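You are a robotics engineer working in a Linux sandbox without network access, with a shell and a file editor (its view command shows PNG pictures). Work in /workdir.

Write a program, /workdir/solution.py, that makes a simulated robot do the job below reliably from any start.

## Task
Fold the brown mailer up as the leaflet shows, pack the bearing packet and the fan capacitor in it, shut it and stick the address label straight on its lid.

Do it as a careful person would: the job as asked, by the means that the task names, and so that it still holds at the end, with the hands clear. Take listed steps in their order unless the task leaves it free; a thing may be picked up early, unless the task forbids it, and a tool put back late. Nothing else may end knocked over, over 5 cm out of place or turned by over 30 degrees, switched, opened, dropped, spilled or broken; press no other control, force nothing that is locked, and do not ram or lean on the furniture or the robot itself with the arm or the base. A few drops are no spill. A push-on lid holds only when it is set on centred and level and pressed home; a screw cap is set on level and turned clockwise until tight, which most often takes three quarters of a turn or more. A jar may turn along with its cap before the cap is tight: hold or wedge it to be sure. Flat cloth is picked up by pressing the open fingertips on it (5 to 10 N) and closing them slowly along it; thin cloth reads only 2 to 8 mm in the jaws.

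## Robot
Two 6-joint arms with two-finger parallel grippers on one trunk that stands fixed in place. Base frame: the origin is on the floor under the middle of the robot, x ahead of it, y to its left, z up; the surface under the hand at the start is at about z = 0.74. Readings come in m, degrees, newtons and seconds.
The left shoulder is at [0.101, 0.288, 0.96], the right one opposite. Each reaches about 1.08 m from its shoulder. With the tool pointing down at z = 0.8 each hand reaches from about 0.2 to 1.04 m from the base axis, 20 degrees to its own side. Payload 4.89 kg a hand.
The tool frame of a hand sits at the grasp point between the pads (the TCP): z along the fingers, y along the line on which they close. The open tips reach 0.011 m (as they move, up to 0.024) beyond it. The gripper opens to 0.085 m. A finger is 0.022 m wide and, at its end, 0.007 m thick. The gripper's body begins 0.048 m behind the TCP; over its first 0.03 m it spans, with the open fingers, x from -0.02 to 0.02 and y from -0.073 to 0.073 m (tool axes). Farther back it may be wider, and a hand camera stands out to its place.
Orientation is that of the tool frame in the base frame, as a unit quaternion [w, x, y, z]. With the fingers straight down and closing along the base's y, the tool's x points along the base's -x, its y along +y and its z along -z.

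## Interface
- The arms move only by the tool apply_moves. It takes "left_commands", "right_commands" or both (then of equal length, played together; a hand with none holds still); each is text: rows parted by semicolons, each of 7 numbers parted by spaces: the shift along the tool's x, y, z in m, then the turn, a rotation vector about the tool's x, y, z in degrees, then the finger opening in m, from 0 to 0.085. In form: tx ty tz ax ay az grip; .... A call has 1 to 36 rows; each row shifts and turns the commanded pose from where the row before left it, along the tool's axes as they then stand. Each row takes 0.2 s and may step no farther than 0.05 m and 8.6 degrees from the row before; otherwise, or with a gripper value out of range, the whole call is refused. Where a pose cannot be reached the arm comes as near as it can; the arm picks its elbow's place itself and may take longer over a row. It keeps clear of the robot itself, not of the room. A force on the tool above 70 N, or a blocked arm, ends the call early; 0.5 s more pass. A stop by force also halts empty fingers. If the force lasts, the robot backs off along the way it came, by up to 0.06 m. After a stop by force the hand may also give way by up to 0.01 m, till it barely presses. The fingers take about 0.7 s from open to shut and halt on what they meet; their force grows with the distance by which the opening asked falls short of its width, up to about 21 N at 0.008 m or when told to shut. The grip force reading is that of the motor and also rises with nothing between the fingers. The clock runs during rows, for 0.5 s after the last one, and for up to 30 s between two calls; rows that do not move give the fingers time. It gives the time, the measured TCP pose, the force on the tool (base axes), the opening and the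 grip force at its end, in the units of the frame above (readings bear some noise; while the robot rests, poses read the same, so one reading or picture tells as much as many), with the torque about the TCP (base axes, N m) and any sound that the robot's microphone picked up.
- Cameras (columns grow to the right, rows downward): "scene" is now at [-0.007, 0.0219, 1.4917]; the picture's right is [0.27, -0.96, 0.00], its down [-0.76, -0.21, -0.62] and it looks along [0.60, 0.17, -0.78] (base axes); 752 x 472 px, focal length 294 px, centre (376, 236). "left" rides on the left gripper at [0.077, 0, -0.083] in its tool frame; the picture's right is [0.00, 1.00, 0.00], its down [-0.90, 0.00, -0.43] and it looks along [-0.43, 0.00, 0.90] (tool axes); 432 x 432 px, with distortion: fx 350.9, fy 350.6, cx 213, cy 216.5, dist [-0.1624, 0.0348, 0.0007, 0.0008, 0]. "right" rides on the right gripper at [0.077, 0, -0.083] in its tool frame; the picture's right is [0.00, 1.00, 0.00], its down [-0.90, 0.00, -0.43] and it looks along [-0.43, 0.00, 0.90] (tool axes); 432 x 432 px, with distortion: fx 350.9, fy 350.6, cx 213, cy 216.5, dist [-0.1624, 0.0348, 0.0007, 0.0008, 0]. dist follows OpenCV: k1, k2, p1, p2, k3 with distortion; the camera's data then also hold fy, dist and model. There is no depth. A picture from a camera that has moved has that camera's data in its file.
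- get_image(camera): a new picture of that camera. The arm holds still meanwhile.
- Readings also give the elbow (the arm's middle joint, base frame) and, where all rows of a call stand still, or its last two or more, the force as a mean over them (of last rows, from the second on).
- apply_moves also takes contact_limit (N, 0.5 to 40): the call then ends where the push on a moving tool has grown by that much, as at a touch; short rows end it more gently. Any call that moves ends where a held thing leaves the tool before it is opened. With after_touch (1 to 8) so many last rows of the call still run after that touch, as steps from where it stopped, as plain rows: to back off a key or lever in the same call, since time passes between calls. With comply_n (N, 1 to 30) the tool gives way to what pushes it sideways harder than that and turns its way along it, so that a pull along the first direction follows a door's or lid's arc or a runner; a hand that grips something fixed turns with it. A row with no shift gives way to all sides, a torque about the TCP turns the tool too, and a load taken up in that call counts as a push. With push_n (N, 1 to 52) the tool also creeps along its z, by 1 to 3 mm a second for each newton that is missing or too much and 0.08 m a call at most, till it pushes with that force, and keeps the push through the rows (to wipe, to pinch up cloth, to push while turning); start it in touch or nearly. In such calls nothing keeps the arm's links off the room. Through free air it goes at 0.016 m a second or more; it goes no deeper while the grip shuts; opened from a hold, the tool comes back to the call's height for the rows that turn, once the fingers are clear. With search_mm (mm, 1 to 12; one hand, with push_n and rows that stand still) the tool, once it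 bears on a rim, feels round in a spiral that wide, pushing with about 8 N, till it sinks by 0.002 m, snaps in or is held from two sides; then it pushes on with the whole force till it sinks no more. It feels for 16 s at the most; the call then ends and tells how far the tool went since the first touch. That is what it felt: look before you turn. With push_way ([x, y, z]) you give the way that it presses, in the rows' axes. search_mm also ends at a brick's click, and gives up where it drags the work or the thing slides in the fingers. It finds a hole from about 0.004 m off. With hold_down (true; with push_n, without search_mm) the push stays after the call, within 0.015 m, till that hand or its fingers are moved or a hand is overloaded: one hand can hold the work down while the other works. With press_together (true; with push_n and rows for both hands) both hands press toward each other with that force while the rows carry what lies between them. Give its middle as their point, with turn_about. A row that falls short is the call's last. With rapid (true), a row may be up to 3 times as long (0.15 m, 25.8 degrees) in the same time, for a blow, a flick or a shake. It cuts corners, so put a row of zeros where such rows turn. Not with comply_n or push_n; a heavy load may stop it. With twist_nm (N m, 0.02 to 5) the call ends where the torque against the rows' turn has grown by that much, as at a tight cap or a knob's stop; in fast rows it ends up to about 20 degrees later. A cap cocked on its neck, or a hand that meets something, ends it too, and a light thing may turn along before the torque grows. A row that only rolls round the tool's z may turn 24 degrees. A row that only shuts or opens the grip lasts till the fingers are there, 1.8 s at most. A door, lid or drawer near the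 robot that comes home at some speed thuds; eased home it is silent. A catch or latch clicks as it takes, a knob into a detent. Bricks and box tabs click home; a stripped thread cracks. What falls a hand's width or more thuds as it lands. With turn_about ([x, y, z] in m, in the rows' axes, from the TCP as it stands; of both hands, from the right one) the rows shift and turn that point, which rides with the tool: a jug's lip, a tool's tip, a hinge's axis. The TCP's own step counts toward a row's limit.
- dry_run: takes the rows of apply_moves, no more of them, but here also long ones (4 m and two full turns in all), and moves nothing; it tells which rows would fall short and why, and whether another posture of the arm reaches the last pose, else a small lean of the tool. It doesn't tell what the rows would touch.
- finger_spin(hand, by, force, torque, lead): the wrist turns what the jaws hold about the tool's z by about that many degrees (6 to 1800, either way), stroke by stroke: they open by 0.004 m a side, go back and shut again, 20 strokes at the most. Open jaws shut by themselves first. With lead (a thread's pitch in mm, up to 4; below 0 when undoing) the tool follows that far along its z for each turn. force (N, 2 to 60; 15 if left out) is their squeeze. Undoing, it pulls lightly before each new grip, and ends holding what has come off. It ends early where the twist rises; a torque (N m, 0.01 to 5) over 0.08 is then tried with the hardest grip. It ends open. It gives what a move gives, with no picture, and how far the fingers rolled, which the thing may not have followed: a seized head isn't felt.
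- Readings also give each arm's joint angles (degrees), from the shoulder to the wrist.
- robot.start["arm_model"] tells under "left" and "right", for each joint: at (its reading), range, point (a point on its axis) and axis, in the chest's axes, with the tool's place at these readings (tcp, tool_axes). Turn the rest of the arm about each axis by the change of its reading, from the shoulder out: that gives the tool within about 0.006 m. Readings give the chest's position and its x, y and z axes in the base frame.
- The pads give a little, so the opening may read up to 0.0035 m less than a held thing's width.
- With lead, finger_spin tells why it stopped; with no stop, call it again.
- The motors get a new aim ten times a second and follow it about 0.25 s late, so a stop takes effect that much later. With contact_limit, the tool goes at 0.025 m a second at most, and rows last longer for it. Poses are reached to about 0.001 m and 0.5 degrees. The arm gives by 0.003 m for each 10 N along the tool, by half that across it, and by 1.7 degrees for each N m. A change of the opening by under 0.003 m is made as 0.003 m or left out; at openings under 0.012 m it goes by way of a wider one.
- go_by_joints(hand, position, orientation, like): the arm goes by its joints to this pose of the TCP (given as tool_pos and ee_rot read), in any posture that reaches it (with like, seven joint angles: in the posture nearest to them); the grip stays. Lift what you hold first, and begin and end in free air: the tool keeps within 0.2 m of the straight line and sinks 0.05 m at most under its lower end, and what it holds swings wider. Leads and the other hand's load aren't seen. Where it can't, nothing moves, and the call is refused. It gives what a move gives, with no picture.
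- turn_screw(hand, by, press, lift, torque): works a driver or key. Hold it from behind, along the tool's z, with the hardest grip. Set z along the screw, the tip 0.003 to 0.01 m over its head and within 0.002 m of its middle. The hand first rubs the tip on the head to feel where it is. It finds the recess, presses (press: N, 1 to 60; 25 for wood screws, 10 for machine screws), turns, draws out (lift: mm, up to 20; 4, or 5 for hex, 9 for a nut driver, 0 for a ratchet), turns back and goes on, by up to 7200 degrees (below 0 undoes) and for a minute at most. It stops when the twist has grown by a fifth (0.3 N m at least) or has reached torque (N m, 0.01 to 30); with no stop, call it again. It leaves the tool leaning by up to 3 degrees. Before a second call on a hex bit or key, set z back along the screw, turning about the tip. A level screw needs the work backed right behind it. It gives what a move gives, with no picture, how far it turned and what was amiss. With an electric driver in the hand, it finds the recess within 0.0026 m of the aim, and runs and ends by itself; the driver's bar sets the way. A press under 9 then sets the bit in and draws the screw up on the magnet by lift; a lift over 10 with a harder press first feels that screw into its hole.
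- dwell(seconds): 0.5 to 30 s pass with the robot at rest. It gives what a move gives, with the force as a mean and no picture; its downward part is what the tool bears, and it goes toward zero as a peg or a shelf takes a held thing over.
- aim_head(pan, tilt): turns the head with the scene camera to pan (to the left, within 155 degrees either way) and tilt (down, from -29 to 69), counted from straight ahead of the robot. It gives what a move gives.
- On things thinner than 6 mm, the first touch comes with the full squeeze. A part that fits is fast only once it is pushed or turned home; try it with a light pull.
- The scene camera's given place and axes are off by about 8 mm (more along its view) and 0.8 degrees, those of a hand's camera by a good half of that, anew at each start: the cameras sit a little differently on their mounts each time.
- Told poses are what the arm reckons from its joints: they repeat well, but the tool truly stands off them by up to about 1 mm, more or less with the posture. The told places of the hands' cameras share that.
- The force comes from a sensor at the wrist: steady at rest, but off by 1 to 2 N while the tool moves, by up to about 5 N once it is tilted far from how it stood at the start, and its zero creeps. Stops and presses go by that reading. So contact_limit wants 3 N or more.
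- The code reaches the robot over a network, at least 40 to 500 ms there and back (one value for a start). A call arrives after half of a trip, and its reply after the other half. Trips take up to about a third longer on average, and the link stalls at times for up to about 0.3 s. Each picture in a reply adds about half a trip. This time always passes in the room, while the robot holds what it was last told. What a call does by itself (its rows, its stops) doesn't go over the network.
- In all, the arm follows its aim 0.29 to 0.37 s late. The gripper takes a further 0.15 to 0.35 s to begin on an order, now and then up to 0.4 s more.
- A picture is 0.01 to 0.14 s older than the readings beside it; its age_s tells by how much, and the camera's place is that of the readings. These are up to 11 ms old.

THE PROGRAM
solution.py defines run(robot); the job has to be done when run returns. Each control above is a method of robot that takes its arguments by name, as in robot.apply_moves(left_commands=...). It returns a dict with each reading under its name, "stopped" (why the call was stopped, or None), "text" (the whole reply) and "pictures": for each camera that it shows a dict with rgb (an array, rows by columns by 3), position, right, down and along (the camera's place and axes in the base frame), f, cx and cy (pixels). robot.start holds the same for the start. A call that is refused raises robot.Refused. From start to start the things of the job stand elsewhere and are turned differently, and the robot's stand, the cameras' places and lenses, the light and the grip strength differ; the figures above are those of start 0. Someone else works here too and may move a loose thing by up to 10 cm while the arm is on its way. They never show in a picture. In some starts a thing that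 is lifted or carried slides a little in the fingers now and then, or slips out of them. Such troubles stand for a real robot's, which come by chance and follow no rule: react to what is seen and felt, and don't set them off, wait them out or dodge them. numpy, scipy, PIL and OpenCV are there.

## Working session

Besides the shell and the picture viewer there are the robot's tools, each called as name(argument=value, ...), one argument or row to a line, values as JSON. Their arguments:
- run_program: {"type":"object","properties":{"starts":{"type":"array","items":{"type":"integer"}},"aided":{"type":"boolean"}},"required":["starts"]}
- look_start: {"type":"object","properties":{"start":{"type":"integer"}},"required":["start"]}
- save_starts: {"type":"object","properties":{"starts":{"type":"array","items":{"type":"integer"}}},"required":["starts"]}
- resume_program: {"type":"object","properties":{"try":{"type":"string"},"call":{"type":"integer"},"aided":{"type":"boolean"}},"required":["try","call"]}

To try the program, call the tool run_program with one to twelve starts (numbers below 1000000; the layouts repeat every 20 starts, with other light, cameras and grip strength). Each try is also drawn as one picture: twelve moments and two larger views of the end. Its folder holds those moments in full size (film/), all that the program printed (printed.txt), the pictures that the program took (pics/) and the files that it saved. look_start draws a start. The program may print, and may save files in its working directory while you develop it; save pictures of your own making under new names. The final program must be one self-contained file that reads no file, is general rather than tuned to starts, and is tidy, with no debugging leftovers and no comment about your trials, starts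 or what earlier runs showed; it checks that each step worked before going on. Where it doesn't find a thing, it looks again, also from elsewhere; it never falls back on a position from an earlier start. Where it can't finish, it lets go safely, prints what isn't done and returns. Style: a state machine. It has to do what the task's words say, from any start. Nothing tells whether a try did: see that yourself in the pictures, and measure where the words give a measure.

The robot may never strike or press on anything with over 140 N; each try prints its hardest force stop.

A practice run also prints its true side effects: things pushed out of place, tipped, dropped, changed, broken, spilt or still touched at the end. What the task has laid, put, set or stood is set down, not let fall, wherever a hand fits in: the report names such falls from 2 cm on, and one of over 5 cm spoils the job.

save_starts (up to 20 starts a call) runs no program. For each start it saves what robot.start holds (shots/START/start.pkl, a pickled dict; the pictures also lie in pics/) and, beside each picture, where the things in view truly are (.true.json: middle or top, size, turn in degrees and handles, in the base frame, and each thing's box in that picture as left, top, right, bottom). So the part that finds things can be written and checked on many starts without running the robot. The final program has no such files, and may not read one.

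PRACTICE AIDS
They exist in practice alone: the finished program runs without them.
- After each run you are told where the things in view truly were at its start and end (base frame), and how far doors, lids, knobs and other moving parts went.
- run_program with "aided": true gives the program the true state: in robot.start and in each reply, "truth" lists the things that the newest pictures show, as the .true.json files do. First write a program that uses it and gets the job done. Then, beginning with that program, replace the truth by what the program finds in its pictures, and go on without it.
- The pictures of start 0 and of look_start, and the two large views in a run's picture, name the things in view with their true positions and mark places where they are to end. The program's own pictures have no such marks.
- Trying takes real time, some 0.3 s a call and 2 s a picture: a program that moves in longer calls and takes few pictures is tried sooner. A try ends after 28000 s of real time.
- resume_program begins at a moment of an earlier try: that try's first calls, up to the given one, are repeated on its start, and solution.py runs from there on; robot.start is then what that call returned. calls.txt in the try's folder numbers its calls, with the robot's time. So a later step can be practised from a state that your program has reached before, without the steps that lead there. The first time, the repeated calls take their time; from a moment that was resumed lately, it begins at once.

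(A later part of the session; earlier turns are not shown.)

View /workdir/dev/v.png

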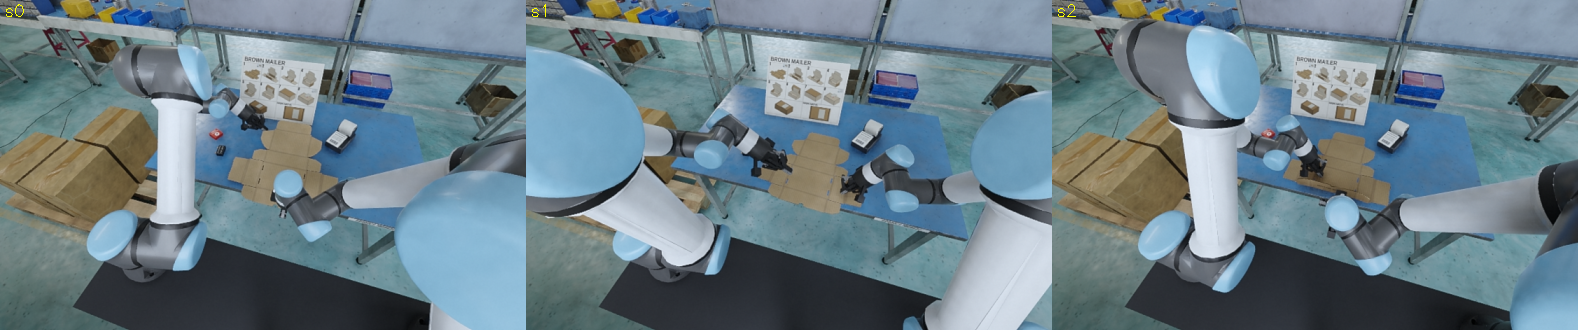

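```bash
cd /workdir; ls; ls dev; cat dev/lib.py; cat dev/lib2.py; cat dev/steps.py; cat solution.py; cat dev/m.py; cat dev/l
```

```text
dev
pics
runs
shots
solution.py
start0
__pycache__
l
lib.py
lib2.py
m.py
o.py
ov.py
ov0.png
ov1.png
steps.py
v.png
v1.png
import numpy as np, cv2, time
from scipy.spatial.transform import Rotation as Rot, Slerp
np.set_printoptions(precision=4, suppress=True, linewidth=160)
def q2R(q): return Rot.from_quat([q[1],q[2],q[3],q[0]]).as_matrix()
def R2q(R):
    x,y,z,w=Rot.from_matrix(R).as_quat(); return [w,x,y,z]
def unit(v):
    v=np.asarray(v,float); return v/np.linalg.norm(v)
def rot(axis,deg): return Rot.from_rotvec(unit(axis)*np.radians(deg)).as_matrix()
def Rz(d): return rot([0,0,1],d)
def Ry(d): return rot([0,1,0],d)
def Rx(d): return rot([1,0,0],d)
DOWN=np.diag([-1.,1,-1])
def frame(z,y):
    z=unit(z); y=np.asarray(y,float); y=unit(y-z*(y@z)); return np.column_stack([np.cross(y,z),y,z])
class Bot:
    def __init__(s,robot):
        s.r=robot; s.last=robot.start
        s.p={};s.R={};s.g={}
        for h in('left','right'):
            s.sync(h); s.g[h]=min(0.085,s.last[h+'_grip_width'])
    def sync(s,h):
        s.p[h]=np.array(s.last[h+'_tool_pos']); s.R[h]=q2R(s.last[h+'_ee_rot'])
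    def pos(s,h): return np.array(s.last[h+'_tool_pos'])
    def force(s,h): return np.array(s.last[h+'_contact_force'])
    def path(s,h,way,step=0.045,turn=8.0):
        """way: list of (p,R,g[,n]) -> list of poses"""
        out=[];p,R,g=s.p[h],s.R[h],s.g[h]
        for w in way:
            p1=p if w[0] is None else np.asarray(w[0],float); R1=R if len(w)<2 or w[1] is None else w[1]; g1=g if len(w)<3 or w[2] is None else w[2]
            rv=Rot.from_matrix(R.T@R1).as_rotvec()
            n=max(1,int(np.ceil(np.linalg.norm(p1-p)/step)),int(np.ceil(np.degrees(np.linalg.norm(rv))/turn)),w[3] if len(w)>3 else 1)
            for i in range(1,n+1):
                out.append((p+(p1-p)*i/n,R@Rot.from_rotvec(rv*i/n).as_matrix(),g1))
            p,R,g=p1,R1,g1
        return out
    def rows(s,h,poses):
        p,R=s.p[h],s.R[h];rows=[]
        for p1,R1,g in poses:
            t=R.T@(p1-p); a=np.degrees(Rot.from_matrix(R.T@R1).as_rotvec())
            rows.append(' '.join(f'{v:.5f}' for v in (*t,*a,g))); p,R=p1,R1
        return ';'.join(rows)
    def play(s,P,tag='',**kw):
        n=max(len(v) for v in P.values())
        P={h:v+[v[-1]]*(n-len(v)) for h,v in P.items()}
        for i in range(0,n,36):
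            a={h+'_commands':s.rows(h,v[i:i+36]) for h,v in P.items()}
            s.last=s.r.apply_moves(**a,**kw)
            for h,v in P.items(): s.p[h],s.R[h],s.g[h]=v[min(i+35,n-1)]
            s.report(tag,P)
            if s.last['stopped'] or kw:
                for h in P: s.sync(h)
            if s.last['stopped']: break
        return s.last
    def report(s,tag,hs):
        L=s.last
        for h in hs:
            e=s.pos(h)-s.p[h]; a=np.degrees(np.linalg.norm(Rot.from_matrix(s.R[h].T@q2R(L[h+'_ee_rot'])).as_rotvec()))
            print(f"[{L['clock']:.1f}] {tag} {h[0]} p={s.pos(h)} err={np.round(e*1000,1)} {a:.1f}deg F={np.round(s.force(h),1)} w={L[h+'_grip_width']} gf={L[h+'_gripper_force']}", ('STOP '+str(L['stopped'])) if L['stopped'] else '', L.get('sound') or '')
    def go(s,h,*way,tag='',step=0.045,turn=8.0,**kw):
        return s.play({h:s.path(h,way,step,turn)},tag,**kw)
    def go2(s,lw,rw,tag='',step=0.045,turn=8.0,**kw):
        return s.play({'left':s.path('left',lw,step,turn),'right':s.path('right',rw,step,turn)},tag,**kw)
    def pic(s,c,name=None):
        r=s.r.get_image(camera=c); p=r['pictures'][c]
        s.picreply=r
        if name:
            import pickle
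            cv2.imwrite(name+'.png',p['rgb'][:,:,::-1]); pickle.dump((p,r.get('truth')),open(name+'.pkl','wb'))
        return p
def project(pic,P):
    d=np.asarray(P,float)-pic['position']
    z=d@pic['along']; x=d@pic['right']/z; y=d@pic['down']/z
    if 'dist' in pic:
        k1,k2,p1,p2,k3=pic['dist']; r2=np.minimum(x*x+y*y,1.6); f=1+r2*(k1+r2*(k2+r2*k3))
        x,y=x*f+2*p1*x*y+p2*(r2+2*x*x),y*f+p1*(r2+2*y*y)+2*p2*x*y
    return np.stack([pic['cx']+pic['f']*x,pic['cy']+pic.get('fy',pic['f'])*y],-1)
def ortho(pic,c,yaw,ur,vr,z,res):
    u=np.arange(ur[1],ur[0],-res);v=np.arange(vr[1],vr[0],-res)
    U,V=np.meshgrid(u,v,indexing='ij');R=Rz(yaw)
    P=np.stack([U,V,0*U],-1)@R.T+[c[0],c[1],z]
    m=project(pic,P).astype(np.float32)
    return cv2.remap(pic['rgb'],m[...,0],m[...,1],cv2.INTER_CUBIC)
SHORT={'front wall':'F','back wall':'B','lid':'lid','tuck flap':'tuck','left outer wall':'Lo','left wall top':'Lt','left inner wall':'Li','right outer wall':'Ro','right wall top':'Rt','right inner wall':'Ri','left front ear':'eLF','right front ear':'eRF','left back ear':'eLB','right back ear':'eRB','left lid wing':'wL','right lid wing':'wR'}
def angles(L):
    t=L.get('truth') or []
    A={SHORT[x['name'][13:]]:x['now'] for x in t if 'now' in x and x['name'][13:] in SHORT}
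    m=[x for x in t if x['name']=='brown mailer']
    return ' '.join(f'{k}={A[k]:.0f}' for k in SHORT.values() if k in A and abs(A[k])>0.5)+(f" @{m[0]['centre']} {m[0]['yaw']} t{m[0]['tilt']}" if m else '')
def log(*a):
    with open('log.txt','a') as f: print(*a,file=f)
def _report(s,tag,hs):
    L=s.last
    if not tag and not L['stopped']: return
    o=f"[{L['clock']:.0f}] {tag}"
    for h in('left','right'):
        if h not in hs:
            if np.linalg.norm(s.force(h))>3: o+=f" ({h[0]}F={','.join(f'{x:.0f}' for x in s.force(h))})"
            continue
        e=s.pos(h)-s.p[h]; p=s.pos(h); F=s.force(h)
        if hasattr(s,'RM'): p=s.RM.T@(p-s.C); e=s.RM.T@e; F=s.RM.T@F
        f=lambda v,n=1:','.join(f'{x:.{n}f}' for x in v)
        o+=f" {h[0]}:{f(p*1000)} e={f(e*1000)} F={f(F)}"+(f" w={L[h+'_grip_width']*1000:.1f}" if L[h+'_grip_width']>0 else '')
    if L['stopped']: o+=' STOP'+('' if 'as much as was asked' in L['stopped'] else ' '+L['stopped'][:110])
    for k in L:
        if 'sound' in k or 'hear' in k: o+=f' {k}={L[k]}'
    if L.get('truth'):
        a=angles(L)
        if a!=getattr(s,'_a',None): o+=' | '+a
        s._a=a
    log(o)
Bot.report=_report
def _M(s,u,v,z): return s.C+s.RM@np.array([u,v,z])/1000
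def _loc(s,p): return s.RM.T@(p-s.C)*1000
def _dw(s,t,tag='dw',hs=('left','right')):
    s.last=s.r.dwell(seconds=t); s.report(tag,hs)
Bot.M=_M;Bot.loc=_loc;Bot.dw=_dw
def cs(a): return np.cos(np.radians(a))
def sn(a): return np.sin(np.radians(a))
def _truthpose(s):
    m=[x for x in s.last['truth'] if x['name']=='brown mailer'][0]
    T={x['name'][13:]:x for x in s.last['truth']}
    s.C=np.array([m['centre'][0],m['centre'][1],0.74]); yaw=m['yaw']+90
    s.RM=Rz(yaw)
Bot.tp=_truthpose
from lib import *
LEFT,RIGHT=1,-1
NAME={1:'left',-1:'right'}
def reach(g):
    c=(0.037-(0.085-g)/2)/0.0575
    return 1000*(0.011+0.0575*np.sqrt(1-c*c)-0.044)
def lean(du=0,dv=0,yaw=0):
    """wrist displaced toward +u by du degrees and toward +v by dv degrees"""
    a=np.hypot(du,dv)
    L=np.eye(3) if a<1e-9 else rot([-dv,du,0],a)
    return L@Rz(yaw)@DOWN
class B2(Bot):
    def T(s,u,v,z,R,g=0,off=(0,0,0),n=1):
        """tool point (tip middle + off, tool axes mm) at u,v,z"""
        p=np.array([u,v,z],float)-R@(np.array([0,0,reach(g)])+off)
        return (s.M(*p),s.RM@R,g,n)
    def mv(s,side,*way,keep=False,**kw):
        h=NAME[side]
        if not keep: s.sync(h)
        return s.go(h,*way,**kw)
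    def mv2(s,ways,keep=False,**kw):
        if not keep: s.sync('left');s.sync('right')
        return s.go2(ways[1],ways[-1],**kw)
    def hold(s,side,u,v,R,force=30,up=120):
        low=11*abs(R[2,0])+6.5*abs(R[2,1])
        s.mv(side,s.T(u,v,up,R),s.T(u,v,12+low,R))
        s.mv(side,s.T(u,v,2+low,R,n=3))
        s.mv(side,s.T(u,v,2+low,R,n=5),push_n=force,hold_down=True,tag='hold')
    def up(s,side,dz=0.12,g=None):
        h=NAME[side]; s.sync(h); s.go(h,(s.p[h]+[0,0,0.02],None,g,2),(s.p[h]+[0,0,dz],))
def chain(*segs):
    """end point of hinged panels (length, angle) from a hinge: returns (outward, up, total angle)"""
    x=z=a=0
    for l,d in segs:
        a+=d; x+=l*cs(a); z+=l*sn(a)
    return x,z,a
from lib2 import *
def back_wall(b,edge=-83.6,top=150):
    T=b.T
    RS=lean(-15,0,90); RW=lean(0,50,180-0.01)
    RW=lean(0,50,0)
    b.mv2({RIGHT:[T(-114,-40,120,RS),T(-114,-40,12,RS)],LEFT:[T(265,170,150,RW),T(265,130,25,RW)]})
    b.mv(RIGHT,T(-114,-40,-7,RS,n=8),tag='seesaw')
    b.pic('scene','s0')
    b.mv(LEFT,T(265,50,25,RW),step=0.02,tag='under')
    b.mv(RIGHT,T(-114,-40,20,RS,n=8),T(-114,-40,100,RS),tag='release')
    b.hold(RIGHT,-20,-150,lean(0,-25,0))
    def on(a,s,v=50,R=RW,flex=9):
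        x,z,t=chain((min(s,63),a),(max(s-63,0),flex))
        n=np.array([sn(t),0,-cs(t)])     # outer normal
        off=1.5+11*abs(n@R[:,0])+6.5*abs(n@R[:,1])
        return T(61.6+x+n[0]*off,v,1.5+z+n[2]*off,R)
    b.mv(LEFT,*[on(a,210) for a in range(5,61,5)],tag='up60')
    b.mv(LEFT,*[on(a,210) for a in range(65,131,5)],tag='up130')
    b.pic('scene','s1')
    R2=lean(10,20,-45)
    b.mv(LEFT,on(132,150,40,lean(5,35,-25),7),on(135,100,30,R2,4),on(135,48,20,R2,0),step=0.01,tag='slide')
    for a in range(140,top+1,5):
        b.mv(LEFT,on(a,48,20,R2,0),step=0.002,keep=True,tag=f'press{a}')
    b.dw(3,hs=['left'])
    b.mv(LEFT,on(130,48,20,R2,0),on(125,100,30,R2,4),on(120,150,40,lean(5,35,-25),7),*[on(a,210) for a in range(115,54,-5)],step=0.015,keep=True,tag='back')
    b.mv(LEFT,on(55,210,170),tag='out')
def front_wall(b,top=150):
    T=b.T
    b.up(RIGHT,0.15)
    RF=lean(-30,-5,0)
    b.mv2({LEFT:[T(60,220,220,lean(0,25,0)),T(10,120,150,lean(0,25,0))],RIGHT:[T(-165,-35,120,RF),T(-165,-35,-35,RF)]})
    b.hold(LEFT,10,60,lean(0,25,0),35)
    def on(a,rad=47):
        return T(-61.6-rad*cs(a)-1.5*sn(a),-35,1.5+rad*sn(a)-1.5*cs(a),RF,off=(-11,0,0))
    b.mv(RIGHT,T(-106,-35,-35,RF,off=(-11,0,0)),T(-106,-35,10,RF,off=(-11,0,0)),*[on(a) for a in range(20,136,5)],step=0.008,tag='f135')
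    for a in range(140,top+1,5):
        b.mv(RIGHT,on(a),step=0.002,keep=True,tag=f'press{a}')
    b.dw(30,hs=['right'])
    b.mv(RIGHT,*[on(a) for a in range(top,49,-5)],T(-140,-35,60,RF),keep=True,tag='rel')
import sys; sys.path.insert(0,'/workdir/dev')
from steps import *
def run(robot):
    b=B2(robot)
    b.C=np.array([0.4905,0.082,0.74]); b.RM=Rz(0.6)
    back_wall(b)
    front_wall(b)
    b.pic('scene','s2')
import sys,cv2,numpy as np,glob
# montage: m.py run scale cols names...
run=sorted(glob.glob(f'/workdir/runs/{sys.argv[1]}_*'))[0] if sys.argv[1]!='last' else sorted(glob.glob('/workdir/runs/*'))[-1]
sc=float(sys.argv[2]);cols=int(sys.argv[3]);ims=[]
for n in sys.argv[4:]:
    flip=not n.endswith('!'); n=n.rstrip('!')
    for f in sorted(glob.glob(f'{run}/{n}.png')):
        im=cv2.imread(f)
        if im.shape[1]==432 and flip: im=im[::-1,::-1]
        im=cv2.resize(im,None,fx=sc,fy=sc,interpolation=cv2.INTER_CUBIC if sc>1 else cv2.INTER_AREA)
        cv2.putText(im,f.split('/')[-1][:-4],(4,16),0,0.55,(0,255,255),1); ims.append(im)
H=max(i.shape[0] for i in ims);W=max(i.shape[1] for i in ims)
rows=(len(ims)+cols-1)//cols;out=np.zeros((rows*H,cols*W,3),np.uint8)
for k,i in enumerate(ims): out[k//cols*H:k//cols*H+i.shape[0],k%cols*W:k%cols*W+i.shape[1]]=i
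cv2.imwrite('/workdir/dev/v.png',out)
#!/bin/bash
cat $(ls -d /workdir/runs/* | tail -1)/log.txt
```

View /workdir/start0/pics/000_scene.png

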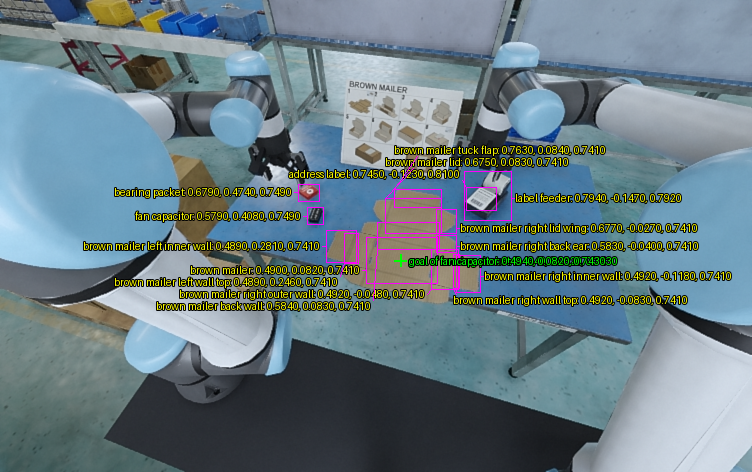

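```bash
cd /workdir; ls runs; ls runs/013*; cat runs/013*/log.txt; ls shots/0 shots/0/pics; cat dev/ov.py | head -40
```

```text
002_start1
003_start0
004_start0
005_start0
006_start0
007_start0
008_start0
009_start0
010_start0
011_start0
012_start0
013_start0
calls.txt
film
film.png
log.txt
pics
printed.txt
s0.pkl
s0.png
s1.pkl
s1.png
s2.pkl
s2.png
solution.py
[6] seesaw (lF=0,5,-4) r:-119.9,-40.2,18.8 e=0.3,-0.2,2.4 F=-0.5,-1.1,5.1 | F=-4 @[0.487, 0.082, 0.764] -89.0 t14
[8] under l:265.4,68.8,40.3 e=0.4,0.3,-0.3 F=0.8,6.1,-3.8 (rF=-1,-0,5) | F=-4 B=-1 @[0.488, 0.078, 0.765] -92.0 t14
[11] release (lF=0,5,-4) r:-120.3,-40.0,121.4 e=-0.1,-0.0,-2.0 F=-0.0,-0.8,-0.7 | F=-1 lid=1 @[0.491, 0.075, 0.754] -93.0 t8
[18] hold (lF=0,6,-4) r:-19.7,-159.7,24.5 e=0.3,0.5,-2.2 F=-7.7,-12.5,27.5 | F=-1 B=5 lid=4 Ro=5 Rt=2 Ri=1 eRB=5 @[0.492, 0.074, 0.751] -93.0 t5
[22] up60 l:157.5,67.5,203.6 e=-0.9,-1.1,-0.4 F=0.3,4.6,-3.9 (rF=-7,-11,27) | Rt=2 Ri=1 eRB=1 wR=1 @[0.492, 0.075, 0.742] -93.0 t0
[25] up130 l:-81.8,69.5,171.7 e=-0.1,0.9,0.5 F=-0.1,4.5,-4.1 (rF=-5,-11,27)
[30] slide l:38.6,28.1,63.9 e=0.1,-0.1,-0.6 F=0.0,1.3,-0.8 (rF=-5,-11,27) | Rt=2 Ri=1 eRF=1 eRB=1 @[0.492, 0.075, 0.742] -93.0 t0
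[31] press140 l:34.8,28.1,60.4 e=0.3,-0.1,-1.0 F=0.4,1.3,-1.2 (rF=-5,-11,27)
[33] press145 l:31.5,28.6,56.8 e=0.7,0.3,-1.0 F=0.3,1.1,-1.1 (rF=-5,-11,27)
[34] press150 l:28.7,27.8,53.4 e=1.2,-0.4,-0.4 F=0.4,1.5,-1.2 (rF=-5,-10,27)
[38] dw l:28.8,27.8,53.4 e=1.3,-0.4,-0.4 F=0.5,1.2,-1.3 (rF=-5,-10,27)
[46] back l:159.2,66.7,203.0 e=0.8,-1.8,-1.0 F=0.1,5.1,-3.6 (rF=-5,-11,30) | Rt=2 Ri=1 eRF=1 eRB=1 wR=1 @[0.492, 0.075, 0.742] -93.0 t0
[47] back l:175.3,67.0,194.1 e=0.9,-1.6,-0.8 F=-0.2,4.3,-4.1 (rF=-5,-11,30)
[48] out l:173.7,188.9,194.2 e=-0.7,0.3,-0.7 F=0.2,4.3,-4.1 (rF=-6,-9,30)
[58] hold l:10.6,69.1,24.5 e=0.6,-1.2,-2.2 F=-5.5,18.4,28.7 | eRF=1 @[0.492, 0.075, 0.741] -93.0 t0
[66] f135 (lF=-4,14,31) r:-54.2,-37.1,56.3 e=-0.0,-0.4,2.4 F=-3.3,-2.9,3.1 | F=126 Rt=1 eRF=1 eRB=1 @[0.494, 0.074, 0.741] -92.0 t0
[67] f135 (lF=-4,14,31) r:-50.8,-37.4,53.5 e=0.3,-0.6,2.3 F=-3.0,-2.6,3.6 | F=130 Rt=1 eRB=1 @[0.494, 0.074, 0.741] -92.0 t0
[68] press140 (lF=-4,14,30) r:-48.4,-37.2,51.0 e=-0.2,-0.4,2.7 F=-2.9,-3.1,4.9 | F=135 Rt=1 eLF=-1 eRF=-1 eRB=1 @[0.494, 0.074, 0.741] -92.0 t0
[70] press145 (lF=-4,13,30) r:-46.6,-37.2,49.5 e=-1.0,-0.4,4.4 F=-4.5,-3.9,6.3 | F=138 Rt=1 eLF=-6 eRF=-6 eRB=1 @[0.494, 0.073, 0.741] -92.0 t0
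[71] press150 (lF=-4,13,30) r:-44.3,-37.1,46.5 e=-1.0,-0.4,4.8 F=-5.7,-5.0,9.3 | F=142 Rt=1 eLF=-14 eRF=-14 eRB=1 @[0.494, 0.073, 0.741] -92.0 t0
[102] dw (lF=-2,12,32) r:-43.6,-37.7,46.2 e=-0.3,-1.0,4.5 F=-4.1,-5.1,8.6 | F=142 Rt=1 eLF=-17 eRF=-17 eRB=1 @[0.495, 0.073, 0.741] -92.0 t0
[107] rel (lF=-2,13,32) r:-152.5,-37.4,81.4 e=-0.4,-0.4,0.5 F=-0.1,-1.0,-0.1 | F=85 eLF=-6 eRF=-6 @[0.495, 0.073, 0.741] -92.0 t0
shots/0:
pics
start.pkl

shots/0/pics:
000_left.json
000_left.png
000_left.true.json
000_right.json
000_right.png
000_right.true.json
000_scene.json
000_scene.png
000_scene.true.json
import pickle, json, numpy as np, cv2
ims=[]
for s in range(20):
    d=pickle.load(open(f'shots/{s}/start.pkl','rb'))
    p=d['pictures']['scene']
    im=p['rgb'][60:340,180:620].copy()
    cv2.putText(im,str(s),(5,20),0,0.7,(255,255,0),2)
    ims.append(im)
    t=json.load(open(f'shots/{s}/pics/000_scene.true.json'))['things']
    T={x['name']:x for x in t}
    def g(n): 
        x=T.get(n); return None if x is None else (x['centre'],x.get('size'),x.get('yaw'))
    print(s,g('brown mailer'),'\n   ',g('bearing packet'),g('fan capacitor'),'\n   ',g('label feeder'),g('address label'), [n for n in T if 'mailer' not in n and n not in('bearing packet','fan capacitor','label feeder','address label')])
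for k in range(2):
    rows=[np.hstack(ims[k*12+i*3:k*12+i*3+3]+[np.zeros_like(ims[0])]*(3-len(ims[k*12+i*3:k*12+i*3+3]))) for i in range(4) if k*12+i*3<20]
    cv2.imwrite(f'dev/ov{k}.png',np.vstack(rows)[:,:,::-1])
```

View /workdir/dev/ov0.png

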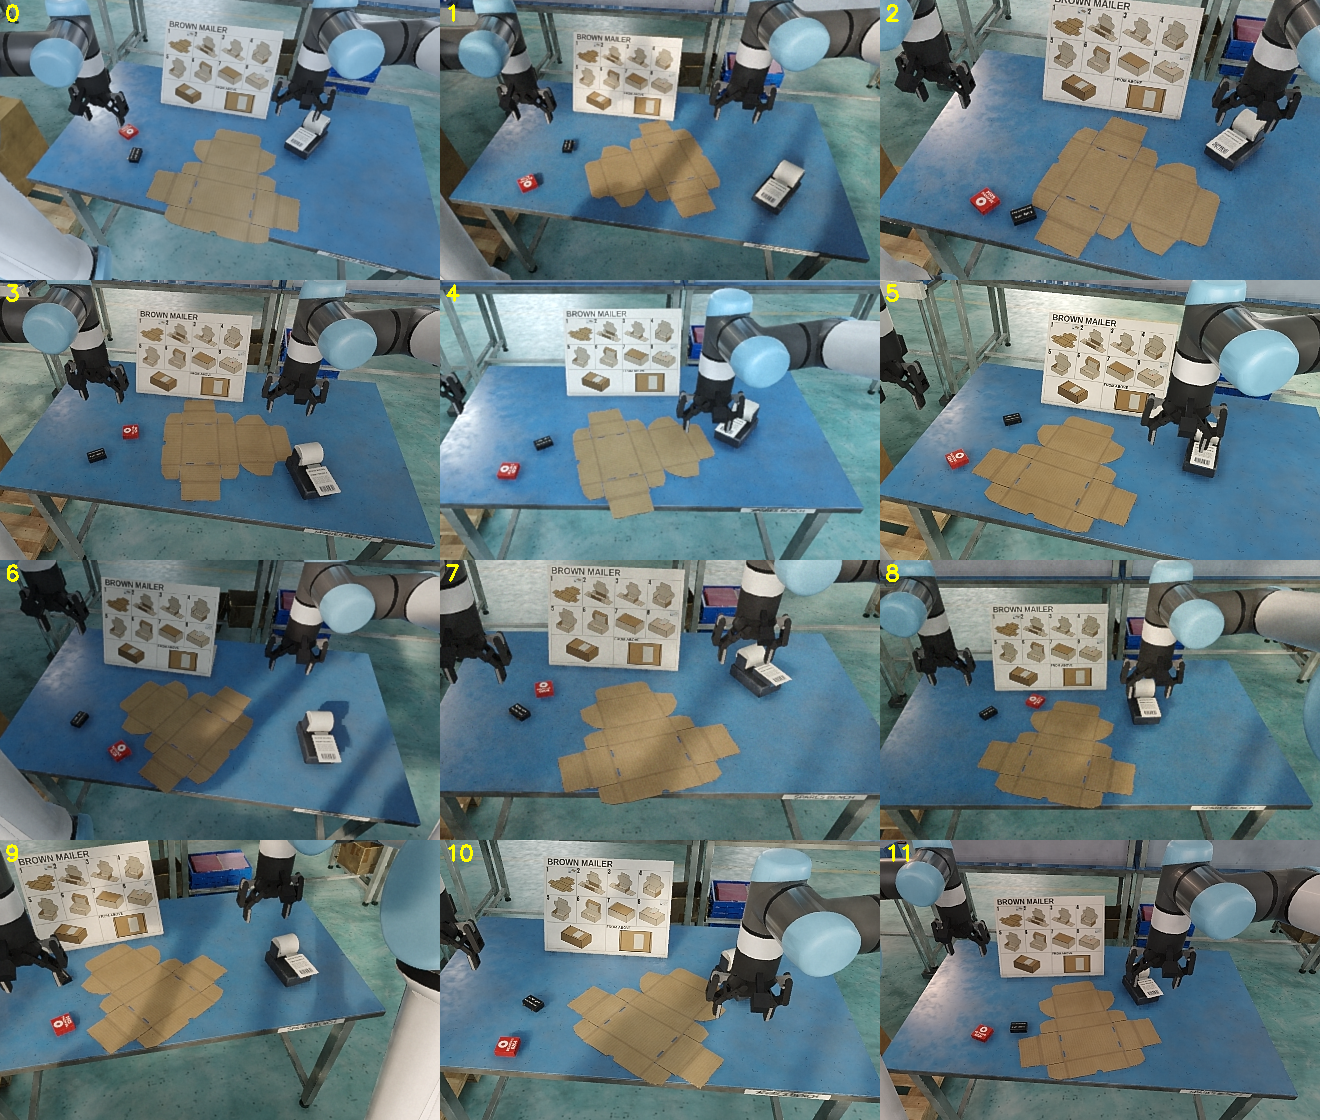

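```bash
cd /workdir; python3 - <<'E'
import json,pickle
t=json.load(open('shots/0/pics/000_scene.true.json'))
print({k:v for k,v in t.items() if k!='things'})
for x in t['things'][:9]: print(x)
d=pickle.load(open('shots/0/start.pkl','rb'))
print(d.keys()); print(d['arm_model']['left'])
for s in range(20):
    t=json.load(open(f'shots/{s}/pics/000_scene.true.json'))['things']
    T={x['name']:x for x in t}
    f=lambda n:(T[n]['centre'],T[n].get('yaw')) if n in T else None
    print(s,f('brown mailer'),f('bearing packet'),f('fan capacitor'),f('label feeder'))
E
```

```text
{'time_s': 0.0}
{'name': 'brown mailer', 'centre': [0.49, 0.082, 0.741], 'size': [0.196, 0.123, 0.003], 'yaw': -89.0, 'tilt': 0, 'foot_top_z': [0.74, 0.743], 'box': [366, 237, 437, 283]}
{'name': 'bearing packet', 'centre': [0.679, 0.474, 0.749], 'size': [0.052, 0.052, 0.018], 'yaw': 154.0, 'tilt': 0, 'foot_top_z': [0.74, 0.758], 'box': [298, 184, 319, 201]}
{'name': 'brown mailer inside', 'top': [0.494, 0.082, 0.743], 'size': [0.152, 0.096], 'yaw': -89.0}
{'name': 'fan capacitor', 'centre': [0.579, 0.408, 0.749], 'size': [0.056, 0.041, 0.019], 'yaw': 7.0, 'tilt': 0, 'foot_top_z': [0.74, 0.759], 'box': [307, 207, 323, 224]}
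{'name': 'address label', 'centre': [0.745, -0.123, 0.81], 'size': [0.06, 0.09, 0.0], 'yaw': -117.0, 'tilt': 0, 'foot_top_z': [0.809, 0.811], 'box': [466, 187, 496, 210]}
{'name': 'brown mailer right lid wing', 'centre': [0.677, -0.027, 0.741], 'handles': [[0.69, -0.049, 0.741]], 'moves': 'turns', 'axis': [-1.0, -0.01, 0.0], 'pivot': [0.674, -0.004, 0.741], 'now': 0.0, 'shut_open': [90.0, 0.0], 'box': [436, 209, 456, 233]}
{'name': 'brown mailer right back ear', 'centre': [0.583, -0.04, 0.741], 'handles': [[0.58, -0.062, 0.741]], 'moves': 'turns', 'axis': [-1.0, -0.01, 0.0], 'pivot': [0.585, -0.012, 0.741], 'now': 0.0, 'shut_open': [90.0, 0.0], 'box': [436, 235, 456, 252]}
{'name': 'brown mailer left inner wall', 'centre': [0.489, 0.281, 0.741], 'handles': [[0.488, 0.304, 0.741]], 'moves': 'turns', 'axis': [1.0, 0.01, 0.0], 'pivot': [0.489, 0.25, 0.741], 'now': 0.0, 'shut_open': [90.0, 0.0], 'box': [326, 230, 356, 262]}
{'name': 'label feeder', 'centre': [0.794, -0.147, 0.792], 'size': [0.09, 0.15, 0.104], 'yaw': -117.0, 'tilt': 0, 'foot_top_z': [0.74, 0.844], 'box': [464, 171, 511, 220]}
dict_keys(['stopped', 'text', 'clock', 'left_tool_pos', 'left_ee_rot', 'left_contact_force', 'left_torque', 'left_grip_width', 'left_gripper_force', 'left_joint angles', 'left_elbow', 'right_tool_pos', 'right_ee_rot', 'right_contact_force', 'right_torque', 'right_grip_width', 'right_gripper_force', 'right_joint angles', 'right_elbow', 'chest position', 'chest axes', 'head pan, tilt', 'pictures', 'arm_model'])
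{'at': [-17.51, -5.17, 0.0, 120.08, 114.92, 90.01, -17.5], 'range': [[-170.0, 170.0], [-95.0, 112.0], [0.0, 0.0], [2.0, 164.0], [-66.0, 273.0], [-170.0, 170.0], [-175.0, 175.0]], 'point': [[0.06, 0.42, 0.0], [0.1015, 0.2884, 0.0], [0.1015, 0.2884, 0.0], [0.0256, 0.4018, 0.4233], [0.3647, 0.5088, 0.2582], [0.4029, 0.3876, 0.2582], [0.4982, 0.4177, 0.1582]], 'axis': [[0.0, 0.0, -1.0], [-0.3008, 0.9537, 0.0], [0.0, 0.0, 0.0], [-0.3008, 0.9537, 0.0], [0.3008, -0.9537, 0.0], [0.9537, 0.3008, 0.0001], [-0.0001, -0.0001, 1.0]], 'slides': [False, False, False, False, False, False, False], 'tcp': [0.4983, 0.4178, 0.0161], 'tool_axes': [[-1.0, -0.0001, -0.0001], [-0.0001, 1.0, 0.0001], [0.0001, 0.0001, -1.0]]}
0 ([0.49, 0.082, 0.741], -89.0) ([0.679, 0.474, 0.749], 154.0) ([0.579, 0.408, 0.749], 7.0) ([0.794, -0.147, 0.792], -117.0)
1 ([0.728, 0.023, 0.741], 26.0) ([0.544, 0.485, 0.749], 132.0) ([0.737, 0.407, 0.749], -172.0) ([0.63, -0.31, 0.792], -124.0)
2 ([0.589, 0.108, 0.741], 167.0) ([0.444, 0.358, 0.749], 59.0) ([0.431, 0.257, 0.749], -53.0) ([0.765, -0.23, 0.792], -126.0)
3 ([0.717, 0.12, 0.741], -171.0) ([0.726, 0.363, 0.749], 16.0) ([0.606, 0.441, 0.749], -56.0) ([0.613, -0.227, 0.792], -69.0)
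4 ([0.741, 0.093, 0.741], -165.0) ([0.665, 0.408, 0.749], -1.0) ([0.781, 0.328, 0.749], 121.0) ([0.85, -0.294, 0.792], -127.0)
5 ([0.65, 0.256, 0.741], -100.0) ([0.669, 0.552, 0.749], -132.0) ([0.881, 0.46, 0.749], 125.0) ([0.847, -0.144, 0.792], -97.0)
6 ([0.563, 0.084, 0.741], -29.0) ([0.451, 0.319, 0.749], -131.0) ([0.552, 0.485, 0.749], 167.0) ([0.565, -0.278, 0.792], -82.0)
7 ([0.665, -0.043, 0.741], -73.0) ([0.923, 0.271, 0.749], -76.0) ([0.816, 0.325, 0.749], 50.0) None
8 ([0.635, 0.062, 0.741], -103.0) ([0.93, 0.15, 0.749], -27.0) ([0.868, 0.31, 0.749], -43.0) ([0.88, -0.23, 0.792], -87.0)
9 ([0.722, -0.057, 0.741], -56.0) ([0.668, 0.227, 0.749], 20.0) ([0.869, 0.235, 0.749], -149.0) ([0.766, -0.466, 0.792], -80.0)
10 ([0.713, 0.056, 0.741], -124.0) ([0.62, 0.395, 0.749], 1.0) ([0.784, 0.376, 0.749], 58.0) None
11 ([0.603, 0.013, 0.741], -73.0) ([0.604, 0.372, 0.749], -109.0) ([0.642, 0.256, 0.749], -84.0) None
12 ([0.654, 0.074, 0.741], 127.0) ([0.764, 0.315, 0.749], 51.0) ([0.621, 0.412, 0.749], -149.0) ([0.656, -0.278, 0.792], -82.0)
13 ([0.624, 0.017, 0.741], -64.0) ([0.633, 0.322, 0.749], -167.0) ([0.78, 0.321, 0.749], 145.0) ([0.785, -0.245, 0.792], -60.0)
14 ([0.699, -0.147, 0.741], 73.0) ([0.567, 0.123, 0.749], 88.0) ([0.724, 0.217, 0.749], -34.0) None
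15 ([0.631, 0.03, 0.741], -115.0) ([0.618, 0.33, 0.749], -152.0) ([0.727, 0.376, 0.749], 120.0) ([0.803, -0.272, 0.792], -81.0)
16 ([0.718, -0.102, 0.741], -97.0) ([0.605, 0.19, 0.749], -152.0) ([0.733, 0.326, 0.749], 32.0) ([0.816, -0.395, 0.792], -67.0)
17 ([0.611, 0.143, 0.741], -161.0) ([0.751, 0.313, 0.749], -2.0) ([0.623, 0.372, 0.749], 75.0) ([0.767, -0.244, 0.792], -121.0)
18 ([0.614, 0.072, 0.741], -123.0) ([0.538, 0.375, 0.749], 17.0) ([0.644, 0.333, 0.749], -66.0) None
19 ([0.581, 0.209, 0.741], -78.0) ([0.721, 0.434, 0.749], 15.0) ([0.624, 0.496, 0.749], 103.0) ([0.648, -0.211, 0.792], -113.0)
```

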